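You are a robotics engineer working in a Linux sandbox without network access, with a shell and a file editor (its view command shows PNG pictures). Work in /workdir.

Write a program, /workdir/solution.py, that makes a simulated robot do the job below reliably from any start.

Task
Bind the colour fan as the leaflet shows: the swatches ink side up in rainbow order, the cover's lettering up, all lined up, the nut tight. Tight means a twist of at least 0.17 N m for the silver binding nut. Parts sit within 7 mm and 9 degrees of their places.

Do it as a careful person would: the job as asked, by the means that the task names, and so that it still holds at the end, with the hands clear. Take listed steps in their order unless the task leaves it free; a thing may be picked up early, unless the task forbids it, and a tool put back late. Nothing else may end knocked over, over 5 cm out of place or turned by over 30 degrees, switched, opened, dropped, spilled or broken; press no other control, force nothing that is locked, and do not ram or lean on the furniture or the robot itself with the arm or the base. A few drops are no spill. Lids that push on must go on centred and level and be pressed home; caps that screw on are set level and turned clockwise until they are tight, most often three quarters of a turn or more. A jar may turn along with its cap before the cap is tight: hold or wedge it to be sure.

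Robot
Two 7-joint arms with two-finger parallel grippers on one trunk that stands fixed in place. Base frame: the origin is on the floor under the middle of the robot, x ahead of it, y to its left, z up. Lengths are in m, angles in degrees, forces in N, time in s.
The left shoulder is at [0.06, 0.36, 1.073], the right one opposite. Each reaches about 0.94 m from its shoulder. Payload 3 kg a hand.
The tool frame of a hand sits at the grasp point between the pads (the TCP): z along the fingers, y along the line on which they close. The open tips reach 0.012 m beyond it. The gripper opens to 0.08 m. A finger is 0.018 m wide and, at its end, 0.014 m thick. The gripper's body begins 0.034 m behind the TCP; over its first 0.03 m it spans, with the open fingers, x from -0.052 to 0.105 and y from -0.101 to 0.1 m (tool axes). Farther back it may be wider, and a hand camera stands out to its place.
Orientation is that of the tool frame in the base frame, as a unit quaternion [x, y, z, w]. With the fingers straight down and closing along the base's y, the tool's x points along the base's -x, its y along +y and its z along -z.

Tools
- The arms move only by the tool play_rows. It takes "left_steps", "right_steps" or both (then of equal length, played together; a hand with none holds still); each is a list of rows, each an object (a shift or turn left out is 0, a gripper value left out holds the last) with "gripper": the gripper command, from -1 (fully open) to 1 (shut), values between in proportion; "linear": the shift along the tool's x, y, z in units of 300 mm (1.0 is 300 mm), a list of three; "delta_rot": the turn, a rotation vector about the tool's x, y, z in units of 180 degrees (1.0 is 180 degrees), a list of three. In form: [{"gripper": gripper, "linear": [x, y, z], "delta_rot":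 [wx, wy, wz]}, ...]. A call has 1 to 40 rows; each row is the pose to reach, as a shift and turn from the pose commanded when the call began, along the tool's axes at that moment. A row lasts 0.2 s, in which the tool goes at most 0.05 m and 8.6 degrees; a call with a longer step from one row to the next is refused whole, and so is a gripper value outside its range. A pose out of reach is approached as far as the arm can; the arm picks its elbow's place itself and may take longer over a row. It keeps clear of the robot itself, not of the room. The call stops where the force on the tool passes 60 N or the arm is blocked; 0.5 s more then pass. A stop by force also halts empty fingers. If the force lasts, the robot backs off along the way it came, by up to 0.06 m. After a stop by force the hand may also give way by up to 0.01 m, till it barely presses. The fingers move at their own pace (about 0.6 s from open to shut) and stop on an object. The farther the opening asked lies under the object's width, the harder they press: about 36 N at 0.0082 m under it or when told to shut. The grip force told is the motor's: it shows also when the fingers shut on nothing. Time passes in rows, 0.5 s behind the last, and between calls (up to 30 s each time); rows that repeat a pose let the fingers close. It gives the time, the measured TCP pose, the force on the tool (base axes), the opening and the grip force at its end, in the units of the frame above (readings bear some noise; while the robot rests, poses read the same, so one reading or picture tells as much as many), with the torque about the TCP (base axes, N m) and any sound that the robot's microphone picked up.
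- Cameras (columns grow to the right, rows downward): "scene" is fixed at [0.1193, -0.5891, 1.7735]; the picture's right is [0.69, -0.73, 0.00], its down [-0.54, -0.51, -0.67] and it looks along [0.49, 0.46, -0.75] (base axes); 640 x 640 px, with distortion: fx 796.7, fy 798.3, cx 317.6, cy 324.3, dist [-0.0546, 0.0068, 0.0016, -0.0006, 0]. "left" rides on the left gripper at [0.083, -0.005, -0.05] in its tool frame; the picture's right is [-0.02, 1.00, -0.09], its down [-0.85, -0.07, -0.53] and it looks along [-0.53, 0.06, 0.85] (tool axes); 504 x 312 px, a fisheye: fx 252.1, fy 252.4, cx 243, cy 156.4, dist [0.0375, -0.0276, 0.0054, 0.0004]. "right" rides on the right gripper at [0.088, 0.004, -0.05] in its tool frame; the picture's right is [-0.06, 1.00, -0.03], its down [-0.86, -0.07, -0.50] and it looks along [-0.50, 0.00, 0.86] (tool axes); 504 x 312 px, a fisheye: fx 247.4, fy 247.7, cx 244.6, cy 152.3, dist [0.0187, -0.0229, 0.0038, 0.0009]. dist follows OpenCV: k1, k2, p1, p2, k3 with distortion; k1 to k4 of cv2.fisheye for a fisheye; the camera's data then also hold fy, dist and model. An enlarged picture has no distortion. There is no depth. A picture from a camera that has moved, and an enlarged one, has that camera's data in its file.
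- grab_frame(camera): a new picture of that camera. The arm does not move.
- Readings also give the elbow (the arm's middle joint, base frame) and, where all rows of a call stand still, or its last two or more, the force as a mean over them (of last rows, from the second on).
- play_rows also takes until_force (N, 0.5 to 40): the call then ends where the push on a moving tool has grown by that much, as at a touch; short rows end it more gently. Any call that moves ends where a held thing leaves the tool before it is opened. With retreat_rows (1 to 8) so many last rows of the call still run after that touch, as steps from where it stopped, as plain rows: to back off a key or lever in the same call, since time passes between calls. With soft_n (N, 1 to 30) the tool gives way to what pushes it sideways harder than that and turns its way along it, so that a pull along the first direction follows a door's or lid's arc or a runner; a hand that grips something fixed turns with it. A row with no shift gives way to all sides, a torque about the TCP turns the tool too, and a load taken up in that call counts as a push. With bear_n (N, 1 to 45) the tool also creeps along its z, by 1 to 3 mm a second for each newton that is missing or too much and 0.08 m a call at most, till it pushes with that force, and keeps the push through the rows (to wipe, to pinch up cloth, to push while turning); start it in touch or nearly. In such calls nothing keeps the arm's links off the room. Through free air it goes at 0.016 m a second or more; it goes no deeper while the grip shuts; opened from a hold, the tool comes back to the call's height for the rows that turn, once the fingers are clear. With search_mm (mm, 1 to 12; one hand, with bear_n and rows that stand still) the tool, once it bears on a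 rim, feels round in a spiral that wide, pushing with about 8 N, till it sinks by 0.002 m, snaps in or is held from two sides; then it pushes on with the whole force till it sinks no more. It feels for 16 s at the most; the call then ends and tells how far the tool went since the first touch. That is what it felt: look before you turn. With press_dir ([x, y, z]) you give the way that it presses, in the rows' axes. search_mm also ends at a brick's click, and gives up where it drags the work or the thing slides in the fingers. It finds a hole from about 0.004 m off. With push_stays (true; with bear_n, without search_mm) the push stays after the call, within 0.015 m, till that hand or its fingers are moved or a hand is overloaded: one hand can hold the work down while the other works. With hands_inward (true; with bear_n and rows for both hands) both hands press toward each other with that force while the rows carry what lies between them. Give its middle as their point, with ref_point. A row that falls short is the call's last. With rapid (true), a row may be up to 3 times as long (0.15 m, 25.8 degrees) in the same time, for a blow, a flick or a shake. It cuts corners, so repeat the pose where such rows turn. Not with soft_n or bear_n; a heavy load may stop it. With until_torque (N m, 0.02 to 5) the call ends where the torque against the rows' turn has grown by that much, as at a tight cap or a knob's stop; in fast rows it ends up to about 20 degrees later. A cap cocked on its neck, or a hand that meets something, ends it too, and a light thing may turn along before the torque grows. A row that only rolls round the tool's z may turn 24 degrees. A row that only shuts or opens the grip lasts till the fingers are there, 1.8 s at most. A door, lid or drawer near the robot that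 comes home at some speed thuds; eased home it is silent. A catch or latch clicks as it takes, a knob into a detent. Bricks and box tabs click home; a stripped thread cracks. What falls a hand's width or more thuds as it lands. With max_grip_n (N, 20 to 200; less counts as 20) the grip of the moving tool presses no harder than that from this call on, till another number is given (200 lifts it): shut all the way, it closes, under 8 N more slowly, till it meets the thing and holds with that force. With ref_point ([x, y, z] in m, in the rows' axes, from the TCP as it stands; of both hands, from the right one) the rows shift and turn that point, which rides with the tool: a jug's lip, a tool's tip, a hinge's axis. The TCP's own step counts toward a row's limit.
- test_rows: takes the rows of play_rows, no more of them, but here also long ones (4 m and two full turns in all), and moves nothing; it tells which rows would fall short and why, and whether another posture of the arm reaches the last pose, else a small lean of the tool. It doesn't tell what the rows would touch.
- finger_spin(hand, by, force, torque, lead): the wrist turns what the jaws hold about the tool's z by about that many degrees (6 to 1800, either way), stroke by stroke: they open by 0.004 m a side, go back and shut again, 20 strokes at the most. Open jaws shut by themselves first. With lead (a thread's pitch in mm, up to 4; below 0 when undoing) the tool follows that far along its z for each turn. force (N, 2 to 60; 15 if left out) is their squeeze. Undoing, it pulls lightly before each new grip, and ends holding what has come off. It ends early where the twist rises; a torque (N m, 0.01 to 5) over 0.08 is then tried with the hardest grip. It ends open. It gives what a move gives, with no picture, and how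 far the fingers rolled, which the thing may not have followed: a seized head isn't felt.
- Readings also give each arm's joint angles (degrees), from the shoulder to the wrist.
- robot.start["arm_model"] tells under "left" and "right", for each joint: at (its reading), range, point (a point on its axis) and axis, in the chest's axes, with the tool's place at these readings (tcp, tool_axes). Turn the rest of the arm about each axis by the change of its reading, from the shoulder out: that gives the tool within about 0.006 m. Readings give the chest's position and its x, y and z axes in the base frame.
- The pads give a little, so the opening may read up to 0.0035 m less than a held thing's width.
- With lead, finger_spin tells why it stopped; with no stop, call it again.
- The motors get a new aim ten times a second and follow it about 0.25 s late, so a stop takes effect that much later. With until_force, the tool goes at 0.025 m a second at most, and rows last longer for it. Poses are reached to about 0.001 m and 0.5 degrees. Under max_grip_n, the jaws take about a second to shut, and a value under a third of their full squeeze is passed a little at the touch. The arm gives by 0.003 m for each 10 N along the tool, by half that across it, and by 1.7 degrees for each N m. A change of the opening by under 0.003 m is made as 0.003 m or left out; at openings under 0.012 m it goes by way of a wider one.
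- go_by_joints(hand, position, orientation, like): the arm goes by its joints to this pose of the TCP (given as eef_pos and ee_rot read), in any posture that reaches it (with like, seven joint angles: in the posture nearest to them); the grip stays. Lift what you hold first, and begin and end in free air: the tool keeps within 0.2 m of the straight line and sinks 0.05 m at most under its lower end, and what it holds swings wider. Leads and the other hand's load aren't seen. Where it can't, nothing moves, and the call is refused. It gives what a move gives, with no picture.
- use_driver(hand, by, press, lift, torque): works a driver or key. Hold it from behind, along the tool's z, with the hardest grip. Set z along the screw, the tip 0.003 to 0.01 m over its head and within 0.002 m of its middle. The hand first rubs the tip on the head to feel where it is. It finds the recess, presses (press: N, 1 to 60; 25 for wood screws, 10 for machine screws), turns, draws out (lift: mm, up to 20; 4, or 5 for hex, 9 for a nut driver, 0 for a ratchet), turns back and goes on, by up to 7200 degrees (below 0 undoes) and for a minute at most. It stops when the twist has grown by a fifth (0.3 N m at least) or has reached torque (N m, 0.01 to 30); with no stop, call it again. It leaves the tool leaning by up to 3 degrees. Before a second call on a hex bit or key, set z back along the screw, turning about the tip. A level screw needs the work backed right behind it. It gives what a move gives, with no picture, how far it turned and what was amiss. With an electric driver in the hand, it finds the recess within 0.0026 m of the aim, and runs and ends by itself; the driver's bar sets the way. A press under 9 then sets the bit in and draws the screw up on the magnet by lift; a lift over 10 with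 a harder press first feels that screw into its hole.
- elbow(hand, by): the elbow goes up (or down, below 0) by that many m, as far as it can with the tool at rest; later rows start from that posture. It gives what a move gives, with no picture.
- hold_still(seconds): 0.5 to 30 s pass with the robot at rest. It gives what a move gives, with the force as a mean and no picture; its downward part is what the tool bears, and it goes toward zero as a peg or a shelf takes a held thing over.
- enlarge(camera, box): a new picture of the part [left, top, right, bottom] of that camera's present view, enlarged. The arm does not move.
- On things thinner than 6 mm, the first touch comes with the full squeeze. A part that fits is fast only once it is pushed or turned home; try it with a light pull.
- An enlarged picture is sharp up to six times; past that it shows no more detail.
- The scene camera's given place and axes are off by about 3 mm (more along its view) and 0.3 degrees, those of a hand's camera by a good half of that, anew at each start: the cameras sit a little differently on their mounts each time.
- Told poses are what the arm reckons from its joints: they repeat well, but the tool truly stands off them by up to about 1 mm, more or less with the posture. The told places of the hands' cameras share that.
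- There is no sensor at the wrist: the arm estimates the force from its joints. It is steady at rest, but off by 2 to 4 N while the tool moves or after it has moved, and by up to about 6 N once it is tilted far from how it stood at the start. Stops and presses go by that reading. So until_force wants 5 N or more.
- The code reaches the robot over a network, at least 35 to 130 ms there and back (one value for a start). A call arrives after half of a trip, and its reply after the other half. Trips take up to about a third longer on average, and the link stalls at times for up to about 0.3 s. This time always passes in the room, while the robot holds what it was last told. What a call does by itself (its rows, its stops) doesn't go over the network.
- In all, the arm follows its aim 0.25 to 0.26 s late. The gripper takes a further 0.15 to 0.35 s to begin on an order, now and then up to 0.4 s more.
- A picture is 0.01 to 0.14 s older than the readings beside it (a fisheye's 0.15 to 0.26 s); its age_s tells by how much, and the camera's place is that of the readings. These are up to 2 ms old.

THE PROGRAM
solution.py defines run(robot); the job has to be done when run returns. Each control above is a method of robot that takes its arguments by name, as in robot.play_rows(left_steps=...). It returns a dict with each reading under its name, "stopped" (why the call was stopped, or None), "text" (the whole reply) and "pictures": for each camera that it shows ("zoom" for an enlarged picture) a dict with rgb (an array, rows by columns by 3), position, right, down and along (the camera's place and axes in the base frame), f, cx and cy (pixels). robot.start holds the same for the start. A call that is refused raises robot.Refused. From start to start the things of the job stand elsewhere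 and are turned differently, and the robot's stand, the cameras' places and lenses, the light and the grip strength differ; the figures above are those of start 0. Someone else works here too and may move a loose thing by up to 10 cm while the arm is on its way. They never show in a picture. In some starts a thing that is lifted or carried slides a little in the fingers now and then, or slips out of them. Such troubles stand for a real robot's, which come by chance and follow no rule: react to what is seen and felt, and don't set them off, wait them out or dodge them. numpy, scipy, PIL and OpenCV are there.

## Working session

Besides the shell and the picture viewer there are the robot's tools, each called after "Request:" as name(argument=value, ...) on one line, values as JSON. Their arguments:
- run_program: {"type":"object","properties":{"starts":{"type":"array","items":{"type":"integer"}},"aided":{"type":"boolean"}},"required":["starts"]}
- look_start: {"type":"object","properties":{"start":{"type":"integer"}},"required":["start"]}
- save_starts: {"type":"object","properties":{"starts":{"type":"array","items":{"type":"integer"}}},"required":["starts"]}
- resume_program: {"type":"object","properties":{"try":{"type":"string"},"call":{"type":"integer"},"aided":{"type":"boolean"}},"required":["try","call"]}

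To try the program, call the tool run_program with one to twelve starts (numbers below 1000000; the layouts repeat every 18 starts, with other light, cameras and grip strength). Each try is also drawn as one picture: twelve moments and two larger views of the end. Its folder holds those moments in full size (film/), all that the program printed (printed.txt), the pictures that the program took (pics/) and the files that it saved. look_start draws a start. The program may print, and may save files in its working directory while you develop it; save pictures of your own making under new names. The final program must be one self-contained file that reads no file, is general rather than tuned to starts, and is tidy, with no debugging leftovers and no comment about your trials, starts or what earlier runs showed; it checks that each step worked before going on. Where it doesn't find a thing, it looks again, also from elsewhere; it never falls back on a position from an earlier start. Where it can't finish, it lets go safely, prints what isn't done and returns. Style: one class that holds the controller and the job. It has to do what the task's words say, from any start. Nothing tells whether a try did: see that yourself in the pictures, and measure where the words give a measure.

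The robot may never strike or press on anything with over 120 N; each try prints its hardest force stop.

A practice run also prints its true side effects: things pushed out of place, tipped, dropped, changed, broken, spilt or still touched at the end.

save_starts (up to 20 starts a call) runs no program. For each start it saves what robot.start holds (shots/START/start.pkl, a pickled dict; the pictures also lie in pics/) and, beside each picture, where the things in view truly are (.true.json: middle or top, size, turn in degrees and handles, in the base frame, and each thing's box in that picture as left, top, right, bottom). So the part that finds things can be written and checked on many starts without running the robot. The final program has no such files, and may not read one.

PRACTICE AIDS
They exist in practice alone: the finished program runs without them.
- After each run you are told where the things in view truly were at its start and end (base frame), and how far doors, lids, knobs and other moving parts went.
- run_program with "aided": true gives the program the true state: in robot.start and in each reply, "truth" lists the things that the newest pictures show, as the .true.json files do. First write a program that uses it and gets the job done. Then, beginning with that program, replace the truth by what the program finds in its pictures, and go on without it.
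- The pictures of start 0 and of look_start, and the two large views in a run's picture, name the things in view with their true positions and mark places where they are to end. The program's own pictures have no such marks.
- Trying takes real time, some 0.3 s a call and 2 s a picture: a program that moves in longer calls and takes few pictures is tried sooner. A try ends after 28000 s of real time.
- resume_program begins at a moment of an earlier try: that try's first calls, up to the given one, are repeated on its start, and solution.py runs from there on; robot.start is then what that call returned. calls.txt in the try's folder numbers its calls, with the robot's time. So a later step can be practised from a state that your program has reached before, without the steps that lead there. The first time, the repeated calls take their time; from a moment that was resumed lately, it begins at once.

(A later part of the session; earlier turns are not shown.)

```bash
cd /workdir && sed -n 1,330p src/f_class.py
```

```text
class Trouble(Exception):
    """A step did not work out."""


class FanBinder:
    """Controls the two arms and does the job."""

    def __init__(self, robot):
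        self.robot = robot
        self.reading = robot.start
        self.aim = {hand: self.tool(hand) for hand in HANDS}
        self.mount = {}
        self.last_view = None
        self.camera_error = {hand: np.zeros(3) for hand in HANDS}
        self.table = float(np.mean(WORK_HEIGHTS))
        self.area = lattice(np.arange(*WORK_DEPTHS, CELL), np.arange(*WORK_WIDTHS, CELL), [self.table])[:, :, 0]
        self.allowed = np.ones(self.area.shape[:2], bool)
        self.bare = (np.abs(self.area[..., 0] - 0.74) < 0.1) & (np.abs(self.area[..., 1]) < 0.55)
        self.leaflet = np.zeros((0, 3))
        self.racks = np.zeros(self.area.shape[:2], bool)
        self.scale = 1.0
        self.parts = {}
        self.stacked = [BACK]
        self.stack_moved = False
        self.askew = False
        self.nut_on = False
        self.held = dict.fromkeys(HANDS)
        self.room_to_open = dict.fromkeys(HANDS, 0.08)
        self.failed_grips = []

    # Moving

    def call(self, control, **arguments):
        try:
            reply = getattr(self.robot, control)(**arguments)
        except self.robot.Refused as refusal:
            raise Trouble(f"the robot refused a step ({refusal})") from refusal
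        if "left_eef_pos" in reply:
            self.reading = reply
        return reply

    def tool(self, hand):
        return frame(self.reading[f"{hand}_eef_pos"], Rotation.from_quat(self.reading[f"{hand}_ee_rot"]).as_matrix())

    def opening(self, hand):
        return self.reading[f"{hand}_width"]

    def move(self, hand, goal, step=0.04, settle=0, **options):
        """Moves a hand on a straight line, turning within its wrist's range. Tells whether it got there."""
        start = self.aim[hand]
        (lean_a, roll_a, _), (lean_b, roll_b, _) = lean_and_roll(hand, start), lean_and_roll(hand, goal)
        swing = np.hypot(roll_b - roll_a, np.degrees(np.linalg.norm(lean_b - lean_a)))
        length = np.linalg.norm(goal.p - start.p)
        count = int(np.clip(np.ceil(max(length / step, swing / 8.1)), 1, 40))
        rows = []
        for part in ([k / count for k in range(1, count + 1)] + [1.0] * settle)[:40]:
            axes = (Rotation.from_rotvec(lean_a + part * (lean_b - lean_a)).as_matrix()
                    @ turn("z", roll_a + part * (roll_b - roll_a)) @ DOWN)
            rows.append({"linear": ((goal.p - start.p) @ start.R * part / 0.3).tolist(),
                         "delta_rot": (Rotation.from_matrix(start.R.T @ axes).as_rotvec() / np.pi).tolist()})
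        stopped = self.call("play_rows", **{f"{hand}_steps": rows}, **options)["stopped"]
        tool = self.tool(hand)
        miss = np.linalg.norm(tool.p - goal.p)
        arrived = not stopped and miss < 0.008 + 0.02 * length and angle_between(tool.R, goal.R) < 3
        # Rows count from the commanded pose, which is not told, so it is tracked and drawn toward the measured one.
        pull = 0.2 if arrived and miss < 0.003 else 1.0
        drift = Rotation.from_rotvec(pull * Rotation.from_matrix(goal.R.T @ tool.R).as_rotvec())
        self.aim[hand] = frame(goal.p + pull * (tool.p - goal.p), goal.R @ drift.as_matrix())
        load = self.held[hand]
        if load and ("left the tool" in (stopped or "") or self.opening(hand) < load.width - 0.005):
            self.held[hand] = None
            self.parts[load.name] = absolute(shifted(tool, (self.table + 0.012 - tool.p[2]) * UP), load)
            raise Trouble(f"the {load.name} slipped out of the fingers")
        if not arrived and not options:
            raise Trouble(f"the {hand} arm was held up")
        return arrived

    def feel(self, hand, goal, step):
        """Moves slowly and stops at a touch, which counts if it is felt twice. Tells whether the way was free."""
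        for attempt in range(5):
            before = self.tool(hand).p
            if self.move(hand, goal, step, until_force=5):
                return True
            gone, to_go = np.linalg.norm(self.tool(hand).p - [before, goal.p], axis=1)
            if to_go < 0.003 or (attempt and gone < 0.001):
                break
        return False

    def rise(self, hand, height=TRAVEL_HEIGHT):
        missing = self.table + height - self.aim[hand].p[2]
        if missing > 0.002:
            self.move(hand, shifted(self.aim[hand], missing * UP), 0.02)

    def park(self, hand):
        """Takes a hand to its rest, and sets the arm's posture right, since that wanders over many moves."""
        rest = frame([0.42, 0.55 * SIDE[hand], self.table + 0.22], DOWN)
        if np.linalg.norm(self.aim[hand].p - rest.p) > 0.05:
            self.rise(hand)
            self.move(hand, rest)
        if self.posture_error(hand) > 20 and not self.held[hand]:
            self.call("go_by_joints", hand=hand, position=rest.p.tolist(), orientation=[0, 1, 0, 0], like=REST_JOINTS)
            self.aim[hand] = self.tool(hand)

    def posture_error(self, hand):
        """How far the upper arm is rolled from where the elbow points straight up."""
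        return abs(self.reading[f"{hand}_joint angles"][2])

    def travel(self, hand, goal):
        """Goes to a pose over the top of the things on the table, with the other hand out of the way."""
        self.park(OTHER[hand])
        self.rise(hand)
        missing = self.table + TRAVEL_HEIGHT - goal.p[2]
        if missing > 0:
            self.move(hand, shifted(goal, missing * UP))
        self.move(hand, goal, 0.015 if missing > 0 else 0.04, settle=2)

    def jaws(self, hand, opening):
        self.call("play_rows", **{f"{hand}_steps": [gripper_command(opening)]})
        if self.opening(hand) < opening + 0.003:
            self.room_to_open[hand] = opening
        return self.opening(hand)

    def holding_at(self, hand, pose):
        """The tool pose that brings what a hand holds to a pose."""
        axes = pose.R @ self.held[hand].R.T
        return frame(pose.p - axes @ self.held[hand].p, axes)

    # Seeing

    def look(self, hand):
        picture = self.call("enlarge", camera=hand, box=[94, 0, 394, 300])["pictures"]["zoom"]
        axes = Rotation.from_matrix(np.stack([picture[key] for key in ("right", "down", "along")], 1)).as_matrix()
        camera = frame(picture["position"], axes)
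        tool = absolute(camera, self.mount.setdefault(hand, relative(camera, self.tool(hand))))
        camera = shifted(camera, -tool.R @ self.camera_error[hand])
        self.last_view = make_view(picture, camera, tool, self.opening(hand), self.area[::3, ::3][self.bare[::3, ::3]])
        return self.last_view

    def sweep(self, hand, x=0.58, ys=(0.08, 0.25, 0.42)):
        """Views of a hand's half of the table."""
        self.jaws(hand, 0.06)
        views = []
        for y in ys:
            self.travel(hand, frame([x, y * SIDE[hand], self.table + 0.255], DOWN))
            views.append(self.look(hand))
        return views

    def calibrate(self, hand, views):
        """Corrects a camera's told place by where it sees its own hand's pads."""
        errors = []
        for view in views:
            pads = fit_shape([unmasked(view)], view.tool.p, pad_outline, [0.0064] * 3, dark=True)
            errors.append(relative(view.tool, pads).p)
        self.camera_error[hand] += np.median(errors, axis=0)
        for view in views:
            view.p -= view.tool.R @ np.median(errors, axis=0)

    def survey(self):
        """Measures the table, the parts' size and the leaflet's place, and finds the parts."""
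        views = []
        for hand in HANDS:
            self.rise(hand, 0.22)
        for hand in HANDS:
            own = self.sweep(hand)
            self.calibrate(hand, own)
            views += own
        self.area[..., 2] = swatch_level(views, self.area) - 0.004
        plates = [find_plate(views, name, self.area, self.allowed, 1.0) for name in ORDER[:-1]]
        plates = [fit_plate(showing(views, face(plate)), plate, (0.004, 0.003, 0.002, 0.002, 0.001), "any size")
                  for plate in plates if plate and len(showing(views, face(plate))) > 1]
        if len(plates) < 3:
            raise Trouble("the swatches were not found")
        self.scale = float(np.median([plate.scale for plate in plates])) + 0.006
        top = np.percentile([plate.p[2] for plate in plates], 70)
        self.table = self.area[..., 2] = float(top - (RACK_TOP + THICKNESS[ORDER[0]]) * self.scale)
        leaflet = find_leaflet(views, self.area)
        if leaflet:
            x, y, _ = np.moveaxis((self.area - leaflet.p) @ leaflet.R, -1, 0)
            self.allowed = (x < -0.003) | (np.abs(y) > 0.26 + x)
            sheet = lattice([-0.006], np.arange(-0.26, 0.26, 0.012), np.arange(0, 0.14, 0.012)).reshape(-1, 3)
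            self.leaflet = place(leaflet, sheet + np.outer(sheet[:, 2], [LEAFLET_LEAN, 0, 0]))
        self.note(views)
        self.bare = (overhead(views, "table", self.area) > 0.3) & self.allowed
        if BACK in self.parts:
            self.bare |= (beyond(self.parts[BACK], self.area) < 0.014) & self.allowed & ~self.racks

    def loose(self):
        """Names of the parts that lie in the open: the top of the stack and what is still to go on it."""
        gone = self.stacked[:-1] + [load.name for load in self.held.values() if load] + [NUT] * self.nut_on
        return [name for name in (BACK, *ORDER, NUT) if name not in gone]

    def settle(self, views, plate):
        """Corrects a plate's height by what it must be resting on."""
        thickness = THICKNESS[plate.name] * self.scale
        heights = [self.stack_height()] if plate.name in self.stacked else [thickness, thickness + RACK_TOP * self.scale]
        level = min(self.table + np.array(heights), key=lambda level: abs(level - plate.p[2]))
        if plate.name in self.stacked or (tilt(plate) < 3 and abs(level - plate.p[2]) < 0.003):
            plate = levelled(at_level(views[0], plate, level))
            plate = fit_plate(views, plate, freedom="at its height")
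            return frame(**{**vars(plate), "scale": self.scale})
        sunk = self.table + thickness - face(plate)[:, 2].min()
        return at_level(views[0], plate, plate.p[2] + sunk) if sunk > -0.003 else plate

    def note(self, views, around=None):
        """Notes the parts and the racks that views show, on the whole table or around a point. Gives the parts' names."""
        cells = np.s_[:, :]
        if around is not None:
            middle = np.clip(np.round((around - self.area[0, 0])[:2] / CELL).astype(int), 0, self.allowed.shape)
            cells = tuple(slice(max(0, index - 60), index + 60) for index in middle)
        area, allowed, racks = self.area[cells], self.allowed[cells], self.racks[cells]
        rails = area + RACK_TOP * self.scale * UP
        wood = (overhead(views, "wood", rails) > 0.6) & allowed
        found = []
        for name in self.loose():
            if name == NUT:
                elsewhere = around is not None and NUT in self.parts and np.linalg.norm(self.parts[NUT].p - around) > 0.06
                part = None if elsewhere else find_nut(views, area, allowed, self.scale)
            else:
                level = self.stack_height() if name in self.stacked else 0.011
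                part = find_plate(views, name, area + level * UP, allowed, self.scale)
                whole = showing(views, face(part), 0.8) if part else []
                part = self.settle(whole, part) if whole else None
            if part:
                if name == self.stacked[-1] != BACK and part.R[:, 0] @ self.top.R[:, 0] < 0:
                    part.R = part.R @ turn("z", 180)
                self.parts[name] = part
                found.append(name)
                if name != NUT:
                    wood &= beyond(part, rails) > 0.004
        if around is not None and self.stacked[-1] in self.parts:
            wood &= racks | (np.linalg.norm(rails - self.post(), axis=-1) > 0.055)
        visible = sum(seen(view, view.clear, rails) for view in views) > 0.99
        racks[visible] = wood[visible]
        return found

    def viewpoint(self, point, aside=0):
        """A free hand, and a pose from which its camera has a good view of a point of the table."""
        target = np.array([*point[:2], np.clip(point[2], self.table + 0.01, self.table + 0.035)])
        hands = sorted((hand for hand in HANDS if not self.held[hand]), key=lambda hand: np.linalg.norm(point - SHOULDER[hand]))
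        for pitch, distance in ((0, 0.095), (10, 0.095), (20, 0.1), (30, 0.11), (30, 0.2), (30, 0.3)):
            for hand in hands:
                axes = turn("z", azimuth(hand, point) + aside) @ DOWN @ turn("y", -pitch)
                pose = frame(target - distance * axes[:, 2], axes)
                if strain(hand, pose) < 0.8 and free_advance(pose, 0.08, self.leaflet, self.table, 0.01) > 0.01:
                    return hand, pose
        raise Trouble("a part lies out of reach")

    def find(self, name):
        """Looks at a part from close by, then from another side; searches the table if it is not where it was."""
        for search in (None, (0.58, (0.08, 0.25, 0.42)), (0.5, (0.0, 0.17, 0.34, 0.55))):
            if search:
                self.note([view for hand in HANDS if not self.held[hand] for view in self.sweep(hand, *search)])
            for aside in (0, 35, -35) if name in self.parts else ():
                expected = self.parts[name].p
                hand, pose = self.viewpoint(expected, aside)
                if self.posture_error(hand) > 45:
                    self.park(hand)
                self.travel(hand, pose)
                if name in self.note([self.look(hand)], expected):
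                    part = self.parts[name]
                    if np.linalg.norm((part.p - expected)[:2]) < 0.04 and part.support > (0.25 if name == NUT else 0.6):
                        return part
        raise Trouble(f"the {name} was not found")

    @property
    def top(self):
        return self.parts[self.stacked[-1]]

    def stack_height(self):
        return sum(THICKNESS[name] for name in self.stacked) * self.scale

    def post(self):
        """The middle of the post's top."""
        return np.array([*place(self.top, [HOLE_X * self.scale, 0, 0])[:2], self.table + POST_TOP * self.scale])

    # Planning

    def obstacles(self, without):
        """Points on the tops of all that stands on the table, but for one part."""
        clouds = [self.leaflet, self.area[self.racks] + RACK_TOP * self.scale * UP]
        for name in self.loose():
            if name in self.parts and name != without:
                part = self.parts[name]
                disc = np.concatenate([NUT_RADIUS * ring(16), 0.005 * ring(6)])
                clouds.append(part.p + (disc + NUT_TOP * UP) * self.scale if name == NUT else face(part) + 0.0015 * UP)
                if name == self.stacked[-1]:
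                    clouds.append(self.post() + (disc + 0.014 * UP if self.nut_on else 0.006 * ring(6)))
        return np.concatenate(clouds)

    def choose_grip(self, part, grips, gaps, extra=lambda hand, pose: 0):
        """The cheapest of some grips on a part that a hand reaches and has room for, with a gap beside each finger."""
        obstacles = self.obstacles(part.name)
        obstacles = obstacles[np.linalg.norm(obstacles - part.p, axis=1) < 0.22]
        best, lowest = None, np.inf
        for grip in sorted(grips, key=lambda grip: grip.cost):
            if grip.cost >= lowest:
                break
            pose = absolute(part, grip)
            effort, hand = min((strain(hand, pose) + extra(hand, pose) + np.linalg.norm(pose.p - SHOULDER[hand]), hand) for hand in HANDS)
            effort += 2 * sum(np.linalg.norm(pose.p - point) < 0.008 for point in self.failed_grips)
            for gap in gaps if effort < np.inf else ():
                opening = grip.width + 2 * gap if grip.width else 0.0
                short = max(0.0, -free_advance(pose, opening, obstacles, self.table, min(gap, 0.004)))
                cost = grip.cost + effort + (0.0018 / gap) ** 2 + 2 * (short / grip.spare) ** 2
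                if short < grip.spare and cost < lowest:
                    best, lowest = frame(**{**vars(grip), "hand": hand, "opening": opening, "cost": cost}), cost
        return best

    def room(self, without):
        """For each cell, how much room there is around it. The table's edge may be nearer than an obstacle."""
        free = np.ones(self.bare.shape, np.uint8)
        cells = np.round((self.obstacles(without) - self.area[0, 0])[:, :2] / CELL).astype(int)
        free[tuple(np.clip(cells, 0, np.array(free.shape) - 1).T)] = 0
        to_obstacle, to_edge = (cv2.distanceTransform(mask, cv2.DIST_L2, 5) * CELL for mask in (free, np.uint8(self.bare)))
        return np.minimum(to_obstacle, np.interp(to_edge, [0, 0.034, 0.08], [-0.03, 0.051, 0.056])).astype(np.float32)

    def cramp(self, room, pose):
        """A cost for the room that a part and the fingers beside it lack at a pose."""
        needs = np.array([(0, 0.05)] if pose.name == NUT else [(-0.045, 0.05), (-0.02, 0.055), (0.01, 0.05), (0.045, 0.04)])
        cells = (place(pose, np.outer(needs[:, 0], [1, 0, 0])) - self.area[0, 0])[:, 1::-1] / CELL
        return 200 * float(np.max(needs[:, 1] - sample(room, cells), initial=0))

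    def choose_spot(self, part, headings, cost):
        """The best free place on the table for a part, by a cost of its pose there."""
        room = self.room(part.name)
        height = 0.0 if part.name == NUT else self.stack_height() if part.name == self.stacked[-1] else THICKNESS[part.name] * self.scale
        poses = [frame(point + height * UP, axes, name=part.name, scale=self.scale)
                 for axes in (turn("z", yaw) for yaw in headings) for point in self.area[::3, ::3][room[::3, ::3] > 0.035]]
```

```bash
cd /workdir && sed -n 331,640p src/f_class.py; cat src/g_nut.py
```

```text
        best, lowest = None, np.inf
        for first, index in sorted((self.cramp(room, pose) + 2 * np.linalg.norm((pose.p - part.p)[:2]), index)
                                   for index, pose in enumerate(poses)):
            if first >= lowest:
                break
            total = first + cost(poses[index])
            if total < lowest:
                best, lowest = poses[index], total
        if best is None:
            raise Trouble(f"there is no free place for the {part.name}")
        return best

    def work_strain(self, pose):
        """How hard a stack at a pose is to work on. Both arms bring parts to it, then each takes one end of it."""
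        tools = [self.on_fan(pose, [along, across, 0.055], FLIP) for along, across in ((0.045, 0), (-0.01, -0.04), (-0.01, 0.04))]
        holder, hold = self.tail_grip(pose)
        jobs = [(OTHER[holder], tools[0])] if self.nut_on else [(hand, tool) for hand in HANDS for tool in tools]
        crosswise = np.degrees(np.arcsin(min(1.0, abs(pose.R[1, 0]))))
        return max(strain(holder, hold), (70 - crosswise) / 20, *(strain(*job) for job in jobs))

    def on_fan(self, top, point, axes):
        """A pose given in the frame that lies on the table under a stack's top plate."""
        return absolute(levelled(frame([*top.p[:2], self.table], top.R)), frame(point, axes))

    def tail_grip(self, top):
        """The hand that holds the fan by its free end while the nut is turned, and its pose, leaning away from the nut."""
        pose = self.on_fan(top, [0.009 - LENGTH * self.scale / 2, 0, 0.0165], DOWN @ turn("y", -20))
        return "left" if top.R[1, 0] < 0 else "right", pose

    # Taking and putting down

    def take(self, part, grip):
        """Looks at a part once more from just over it, and takes and lifts it."""
        hand = grip.hand
        self.jaws(hand, grip.opening)
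        self.travel(hand, absolute(absolute(part, grip), frame([0, 0, -0.035], np.eye(3))))
        view = self.look(hand)
        again = fit_nut([view], part, 0.006) if part.name == NUT else self.settle([view], fit_plate([view], part))
        if again.support < (0.2 if part.name == NUT else 0.5) or np.linalg.norm(again.p - part.p) > 0.006:
            raise Trouble(f"the {part.name} is not where it was")
        part = self.parts[part.name] = again
        pose = absolute(part, grip)
        self.failed_grips.append(pose.p)
        self.move(hand, shifted(pose, -0.02 * pose.R[:, 2]), 0.008)
        self.feel(hand, pose, 0.002)
        if relative(self.tool(hand), pose).p[2] > grip.spare + 0.0005:
            raise Trouble(f"the fingers did not get beside the {part.name}")
        width = self.jaws(hand, max(0.0, grip.width - 0.012))
        if abs(width + 0.001 - grip.width) > 0.003:
            self.jaws(hand, grip.opening)
            raise Trouble(f"the fingers missed the {part.name}")
        self.failed_grips.pop()
        self.lift(hand, part)
        return hand

    def lift(self, hand, part):
        self.held[hand] = frame(**{**vars(relative(self.tool(hand), part)), "width": self.opening(hand)})
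        self.move(hand, shifted(self.aim[hand], 0.012 * UP), 0.004)
        self.rise(hand)

    def release(self, hand, gap=0.005):
        load, self.held[hand] = self.held[hand], None
        self.parts[load.name] = absolute(self.tool(hand), load)
        self.jaws(hand, load.width + 2 * gap)
        self.move(hand, shifted(self.aim[hand], 0.015 * UP), 0.005)
        self.rise(hand)

    def put_down(self, hand, spot=None):
        """Sets what a hand holds on the table: at a given spot, or nearby where it is easy to take again."""
        def cost(pose):
            again = absolute(pose, frame([0, 0, 0], FLIP))
            return 2 * strain(hand, self.holding_at(hand, pose)) + 2 * min(strain(either, again) for either in HANDS)

        if spot is None:
            part = absolute(self.tool(hand), self.held[hand])
            spot = self.choose_spot(part, heading(part.R) + np.array([0, -30, 30, -60, 60]), cost)
        pose = self.holding_at(hand, spot)
        self.travel(hand, shifted(pose, 0.045 * UP))
        self.feel(hand, shifted(pose, -0.005 * UP), 0.003)
        self.release(hand)

    def check_load(self, hand):
        """Looks how a part lies in the hand. Gives the view, with the part masked out."""
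        view, load = self.look(hand), self.held[hand]
        part = (fit_held_nut if load.name == NUT else fit_held_plate)(view, absolute(view.tool, load))
        if part is None:
            raise Trouble(f"the {load.name} does not lie in the hand as it should")
        self.held[hand] = frame(**{**vars(relative(view.tool, part)), "width": load.width})
        return view

    def push(self, plate):
        """Pushes a plate to where the fingers can get at it."""
        pushes = [relative(plate, push) for push in plate_pushes(plate)]
        obstacles, outlook = self.obstacles(plate.name), {}
        for push in pushes:
            if tuple(push.way) not in outlook:
                moved = shifted(plate, push.way)
                grip = self.choose_grip(moved, plate_grips(moved), (0.003,))
                blocked = (beyond(moved, obstacles) < 0) & (beyond(plate, obstacles) > 0) & (obstacles[:, 2] > plate.p[2])
                outlook[tuple(push.way)] = (grip.cost if grip else 12) + 6 * blocked.any()
            push.cost += outlook[tuple(push.way)]
        push = self.choose_grip(plate, pushes, (0.003, 0.001))
        if push is None:
            raise Trouble(f"the fingers cannot get at the {plate.name}")
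        hand, start = push.hand, absolute(plate, push)
        self.failed_grips.append(start.p)
        self.jaws(hand, 0.0)
        self.travel(hand, shifted(start, 0.025 * UP))
        if not self.feel(hand, start, 0.002):
            self.move(hand, shifted(self.aim[hand], 0.001 * UP))
        self.move(hand, shifted(self.aim[hand], push.way + 0.006 * unit(push.way)), 0.003, until_force=8)
        self.move(hand, shifted(self.aim[hand], 0.002 * UP - 0.003 * unit(push.way)))
        self.rise(hand)

    def fetch(self, name):
        """Takes a part so that it can go on the post, by way of a push or a free spot of the table if need be."""
        for _ in range(6):
            part = self.find(name)
            if name == NUT:
                grip = self.choose_grip(part, round_grips(0.0115 * UP, 2 * NUT_RADIUS * self.scale), (0.008, 0.004))
                if grip is None:
                    raise Trouble("the fingers cannot get at the nut")
            else:
                grip = self.choose_grip(part, plate_grips(part), (0.004, 0.0027, 0.0016))
                if grip is None or grip.cost > 9:
                    self.push(part)
                    continue
            hand = self.take(part, grip)
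            self.check_load(hand)
            if can_thread(self.held[hand], 0.003):
                return hand
            self.put_down(hand)
        raise Trouble(f"no good hold on the {name} was found")

    # Stacking

    def take_stack(self, extra):
        """Takes the stack by its post, or by its sides once the nut is on."""
        if self.nut_on:
            hand = self.line_up(self.side_poses(), extra)
            self.lift(hand, self.top)
            return hand
        height = max(POST_TOP * self.scale - self.stack_height() - 0.003, 0.012)
        grips = round_grips(np.array([HOLE_X * self.scale, 0, height]), 2 * POST_SHAPE[0, 0] * self.scale)
        grip = self.choose_grip(self.top, grips, (0.008,), extra)
        if grip is None:
            raise Trouble("the back cover is out of reach")
        return self.take(self.top, grip)

    def place_stack(self):
        """Carries the stack to where both arms can work on it, unless it lies there already."""
        def work_cost(pose):
            return 3 * self.work_strain(pose) ** 2

        for attempt in range(4):
            top = self.find(self.stacked[-1])
            headings = [yaw for yaw in STACK_HEADINGS if not self.nut_on or yaw * heading(top.R) >= 0]
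            spot, room = self.choose_spot(top, headings, work_cost), self.room(top.name)
            if work_cost(top) + self.cramp(room, top) < work_cost(spot) + self.cramp(room, spot) + 1.0 + attempt:
                return
            hand = self.take_stack(lambda either, pose: min(5.0, strain(either, absolute(spot, relative(top, pose)))))
            if strain(hand, self.holding_at(hand, spot)) > 1:
                spot = self.choose_spot(spot, [*headings, heading(top.R)],
                                        lambda pose: min(9.0, work_cost(pose)) + strain(hand, self.holding_at(hand, pose)))
            self.put_down(hand, spot)
        raise Trouble("the back cover does not stay where both arms reach it")

    def over_post(self, hand, post, across, height):
        """The tool pose that holds a part lined up with the stack, its hole's lower rim beside or over the post's top."""
        load, axes = self.held[hand], levelled(self.top).R
        if not can_thread(load, 0.006):
            raise Trouble(f"the {load.name} has slid in the fingers")
        tool = axes @ load.R.T
        if angle_between(tool, self.aim[hand].R) < 1:
            tool = self.aim[hand].R
        back = 0.05 if across and load.name == NUT else 0.0
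        return frame(post + axes @ [-back, across, height] - tool @ mouth(load), tool)

    def sight_post(self, views):
        """Fits the stack and its post to views. Gives the post's top, or None if the stack is not there."""
        top = fit_plate(views, levelled(self.top), freedom="level")
        if top.support < 0.45:
            return None
        self.parts[top.name] = top
        guess = place(top, [HOLE_X * self.scale, 0, POST_TOP * self.scale - self.stack_height()])
        near, far = (fit_shape(views, guess, round_outline(POST_SHAPE * self.scale, above=-0.01), (reach, reach, 0.0024))
                     for reach in (0.0008, 0.004))
        post = far if far.support > near.support + 0.08 else near
        if post.support > 0.45:
            return post.p
        return guess if top.support > 0.55 else None

    def locate_post(self, hand):
        """Looks at the post past both sides of the part in hand, first from the middle of the table."""
        across = np.copysign(0.042, self.top.R[0, 1])
        self.travel(hand, self.over_post(hand, self.post(), across, 0.012))
        first = self.check_load(hand)
        self.move(hand, self.over_post(hand, self.post(), -across, 0.012), settle=2)
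        post = self.sight_post([first, self.check_load(hand)])
        if post is None:
            self.stack_moved = True
            raise Trouble("the stack is not where it was")
        return post

    def aim_at_post(self, hand):
        """Brings the hole of the part in hand just over the post. Gives the post's top."""
        post, lag = self.locate_post(hand), np.zeros(3)
        self.move(hand, self.over_post(hand, post, 0, 0.012))
        for _ in range(4):
            self.move(hand, shifted(self.over_post(hand, post, 0, 0.007), lag), 0.006)
            self.move(hand, shifted(self.over_post(hand, post, 0, 0.0018), lag), 0.002, settle=1)
            miss = post - mouth(absolute(self.check_load(hand).tool, self.held[hand]))
            if np.linalg.norm(miss[:2]) < 0.0004:
                break
            lag = (self.aim[hand].p - self.over_post(hand, post, 0, 0).p + 0.85 * miss) * [1, 1, 0]
        return post

    def thread(self, hand):
        """Lowers the plate in hand over the post and onto the stack."""
        for _ in range(5):
            post = self.aim_at_post(hand)
            free = self.feel(hand, shifted(self.aim[hand], -0.009 * UP), 0.001)
            plate = absolute(self.check_load(hand).tool, self.held[hand])
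            if free and place(plate, [HOLE_X * self.scale, 0, 0])[2] < post[2] - 0.001:
                drop = plate.p[2] - self.table - self.stack_height() - THICKNESS[plate.name] * self.scale
                self.feel(hand, shifted(self.aim[hand], -drop * UP), 0.002)
                return
            self.move(hand, shifted(self.aim[hand], 0.018 * UP), 0.003)
        raise Trouble("the hole did not go over the post")

    def prepare_stack(self):
        if self.stack_moved or self.work_strain(self.top) > 1:
            self.place_stack()
            self.stack_moved = False
        if self.askew:
            self.square()

    def add_plate(self, name):
        """Puts one more plate on the post and checks that it lies on the stack."""
        self.prepare_stack()
        hand = self.fetch(name)
        self.thread(hand)
        post = self.post()
        self.release(hand)
        self.rise(hand, 0.11)
        level = self.table + self.stack_height() + THICKNESS[name] * self.scale
        expected = levelled(shifted(self.parts[name], (level - self.parts[name].p[2]) * UP))
        plate = fit_plate([self.look(hand)], expected, (0.012, 0.008, 0.005, 0.003, 0.0015, 0.001))
        hole = place(plate, [HOLE_X * self.scale, 0, 0])
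        if plate.support < 0.5 or tilt(plate) > 5 or abs(hole[2] - level) > 0.005 or np.linalg.norm((hole - post)[:2]) > 0.008:
            raise Trouble(f"the {name} does not lie flat on the stack")
        self.askew = abs(wrap(heading(plate.R) - heading(self.top.R))) > 6
        self.parts[name] = frame(**{**vars(plate), "p": [*self.top.p[:2], level], "R": self.top.R}) if self.askew else plate
        self.stacked.append(name)
        self.failed_grips.clear()

#NUT
    # The job

    def let_go(self):
        """Opens fingers that hold the fan, lifts the hands clear and puts down what they carry."""
        for hand in HANDS:
            if not self.held[hand] and self.reading[f"{hand}_grasp_force"] > 5 and self.opening(hand) > 0.004:
                self.jaws(hand, max(self.room_to_open[hand], self.opening(hand) + 0.008))
        upper, lower = sorted(HANDS, key=lambda hand: -self.aim[hand].p[2])
        if np.linalg.norm(self.aim[upper].p - self.aim[lower].p) < 0.25:
            self.park(upper)
        for hand in (lower, upper):
            self.rise(hand)
            if self.held[hand]:
                self.put_down(hand)

    def persist(self, step, *arguments):
        """Does a step, beginning it anew when it runs into trouble. Gives the last trouble if it never works."""
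        trouble = None
        for _ in range(8):
            try:
                if trouble:
                    self.let_go()
                step(*arguments)
                return None
            except Trouble as error:
                trouble = error
        return trouble

    def run(self):
        steps = [("finding the parts", self.survey), ("placing the back cover", self.place_stack),
                 *((f"adding the {name}", self.add_plate, name) for name in ORDER),
                 ("binding the fan with the nut", self.bind)]
        for index, (_, *step) in enumerate(steps):
            trouble = self.persist(*step)
            if trouble:
                print(f"Stopped because {trouble}. Not done: {', '.join(step[0] for step in steps[index:])}.")
                break
        self.persist(self.let_go)
        for hand in HANDS:
            self.persist(self.park, hand)


def run(robot):
    FanBinder(robot).run()
    def pinch(self, hand, pose):
        """Shuts the open fingers on the sides of the stack."""
        self.feel(hand, pose, 0.004)
        if self.tool(hand).p[2] > pose.p[2] + 0.004 or abs(self.jaws(hand, 0.025) - WIDTH * self.scale) > 0.004:
            raise Trouble("the plates could not be lined up")

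    def side_poses(self):
        """Poses for pinching the foot of the stack."""
        return [self.on_fan(self.top, [along, 0, TIP + 0.0025 + pitch / 10000], axes @ turn("y", -pitch))
                for along in np.arange(-0.04, 0.011, 0.01) for axes, pitch in ((FLIP, 0), (DOWN, 0), (DOWN, 14))]

    def line_up(self, poses, extra=lambda hand, pose: 0):
        """Pinches the stack near the post, where its plates stand out least, and keeps hold of it. Gives the hand."""
        stack = frame([*self.top.p[:2], self.table], np.eye(3), name="stack")
        grips = [frame(pose.p - stack.p, pose.R, width=width, spare=0.001,
                       cost=40 * np.linalg.norm(pose.p - self.post()) + 150 * (0.07 - width))
                 for pose in poses for width in np.linspace(WIDTH * self.scale + 0.002, 0.07, 7)]
        grip = self.choose_grip(stack, grips, (0.003,), extra)
        if grip is None:
            raise Trouble("there is no room beside the stack")
        hand, pose = grip.hand, absolute(stack, grip)
        self.jaws(hand, grip.opening)
        self.travel(hand, shifted(pose, (self.stack_height() + 0.005) * UP))
        if self.stack_height() > 0.02:
            self.pinch(hand, shifted(pose, (self.stack_height() - 0.019) * UP))
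            self.jaws(hand, grip.opening)
        self.pinch(hand, pose)
        self.askew = False
        return hand

    def square(self):
        """Lines the plates up."""
        self.line_up(self.side_poses())
        self.let_go()

    # Binding

    def seat(self, hand):
        """Presses the nut in hand onto the post, feeling for the thread if it does not sink onto it at once."""
        for _ in range(4):
            post = self.aim_at_post(hand)
            self.feel(hand, shifted(self.aim[hand], -0.012 * UP), 0.001)
            for search, enough in (({}, 0.0018), ({"search_mm": 4}, 0.0013)):
                self.move(hand, self.aim[hand], settle=3, bear_n=8, **search)
                if enough < post[2] - absolute(self.tool(hand), self.held[hand]).p[2] < 0.0085:
                    return
            self.move(hand, shifted(self.aim[hand], 0.024 * UP), 0.004, until_force=20)
        raise Trouble("the nut did not go onto the post")

    def nut_is_on(self):
        """Finds the stack and looks whether the nut is on its post."""
        hole = place(self.find(self.top.name), [HOLE_X * self.scale, 0, 0])
        nut = fit_shape([self.last_view], hole + 0.005 * UP, round_outline(NUT_SHAPE * self.scale), (0.0016, 0.0016, 0.0072))
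        dome = overhead([self.last_view], "pale", nut.p + (NUT_RIM * UP + 0.006 * ring(12)) * self.scale).mean()
        self.nut_on = bool(nut.support > 0.2 and dome > 0.2)
        return self.nut_on

    def roll(self, hand, degrees, step=23.5, regrip=False, **options):
        """Turns a hand about its own axis, clockwise as seen from above. Tells whether a twist stopped it."""
        count = max(1, int(np.ceil(abs(degrees) / step)))
        rows = [{"delta_rot": [0, 0, float(degrees) * k / count / 180]} for k in range(1, count + 1)]
        if regrip:
            rows = [gripper_command(2 * NUT_RADIUS * self.scale + 0.009), *rows, rows[-1], {**rows[-1], **gripper_command(0.012)}]
        stopped = self.call("play_rows", **{f"{hand}_steps": rows}, **options)["stopped"]
        self.aim[hand] = self.tool(hand)
        if stopped and "torque" not in stopped:
            raise Trouble(f"the {hand} hand was held up")
        return bool(stopped)

    def twist_home(self, hand, idle):
        """Turns the nut on in small steps, for one stroke at most. Tells whether it resists enough to be tight."""
        excess = 0.0
        for _ in range(10):
            self.roll(hand, HALF_STROKE / 5, 3.5)
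            excess = max(0.0, excess + self.reading[f"{hand}_moment"][2] - idle - TIGHT_TWIST - TWIST_ERROR)
            if excess > 0.3:
                return True
        return False

    def screw(self, hand, middle):
        """Runs the nut down in quick strokes and tightens it in slow ones."""
        self.roll(hand, 10)
        idle, slow_strokes = self.reading[f"{hand}_moment"][2], 0
        for _ in range(55):
            back = wrap(heading(self.tool(hand).R) - heading(middle.R)) - HALF_STROKE
            self.roll(hand, back, regrip=True, max_grip_n=NUT_GRIP if slow_strokes else 200)
            if abs(self.opening(hand) - 2 * NUT_RADIUS * self.scale) > 0.004:
                raise Trouble("the fingers missed the nut")
            tight = slow_strokes and self.twist_home(hand, idle)
            if slow_strokes:
                slow_strokes -= 1
            elif self.roll(hand, 2 * HALF_STROKE, 18, until_torque=SNUG_TWIST):
                slow_strokes = 2
            if tight or np.linalg.norm(self.tool(hand).p - middle.p) > 0.002:
                self.jaws(hand, 2 * NUT_RADIUS * self.scale + 0.012)
                self.move(hand, middle)
            if tight:
                return
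        raise Trouble("the nut does not get tight")

    def sight_cover(self, hand, middle):
        """Looks at the front cover from over the nut."""
        self.move(hand, shifted(middle, 0.045 * UP), settle=1)
        return self.settle([self.look(hand)], self.top)

    def nut_gap(self, hand, middle):
        """Feels with shut fingers how far over the front cover the nut sits."""
        self.jaws(hand, 0.0)
        self.move(hand, shifted(middle, 0.028 * UP), 0.01)
        self.feel(hand, shifted(middle, 0.008 * UP), 0.002)
        return self.tool(hand).p[2] - TIP - self.table - (FAN_HEIGHT + NUT_TOP) * self.scale

    def tighten(self):
        """One hand lines the fan up and holds it while the other turns the nut."""
        holder, hold = self.tail_grip(self.top)
        hand = OTHER[holder]
        self.line_up([hold], lambda either, pose: 0 if either == holder else np.inf)
        middle = self.on_fan(self.top, [HOLE_X * self.scale, 0, FAN_HEIGHT * self.scale + TIP + 0.004], FLIP)
        self.jaws(hand, 2 * NUT_RADIUS * self.scale + 0.018)
        cover = self.sight_cover(hand, middle)
        if cover.support > 0.4:
            middle.p[:2] = place(cover, [HOLE_X * self.scale, 0, 0])[:2]
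        self.move(hand, shifted(middle, 0.03 * UP), 0.01)
        if not self.feel(hand, middle, 0.004):
            raise Trouble("the fingers did not get beside the nut")
        self.screw(hand, middle)
        cover = self.sight_cover(hand, middle)
        if cover.support > 0.4 and abs(cover.R[:, 0] @ self.tool(holder).R[:, 1]) > np.sin(np.radians(4)):
            raise Trouble("the front cover turned along with the nut")
        if abs(self.nut_gap(hand, middle)) > 0.003:
            raise Trouble("the nut does not sit on the front cover")
        self.let_go()

    def bind(self):
        """Puts the nut on the post and tightens it on the lined-up plates."""
        if not self.nut_is_on():
            self.prepare_stack()
            hand = self.fetch(NUT)
            self.seat(hand)
            self.release(hand)
            if not self.nut_is_on():
                raise Trouble("the nut did not stay on the post")
        self.place_stack()
        self.tighten()
```

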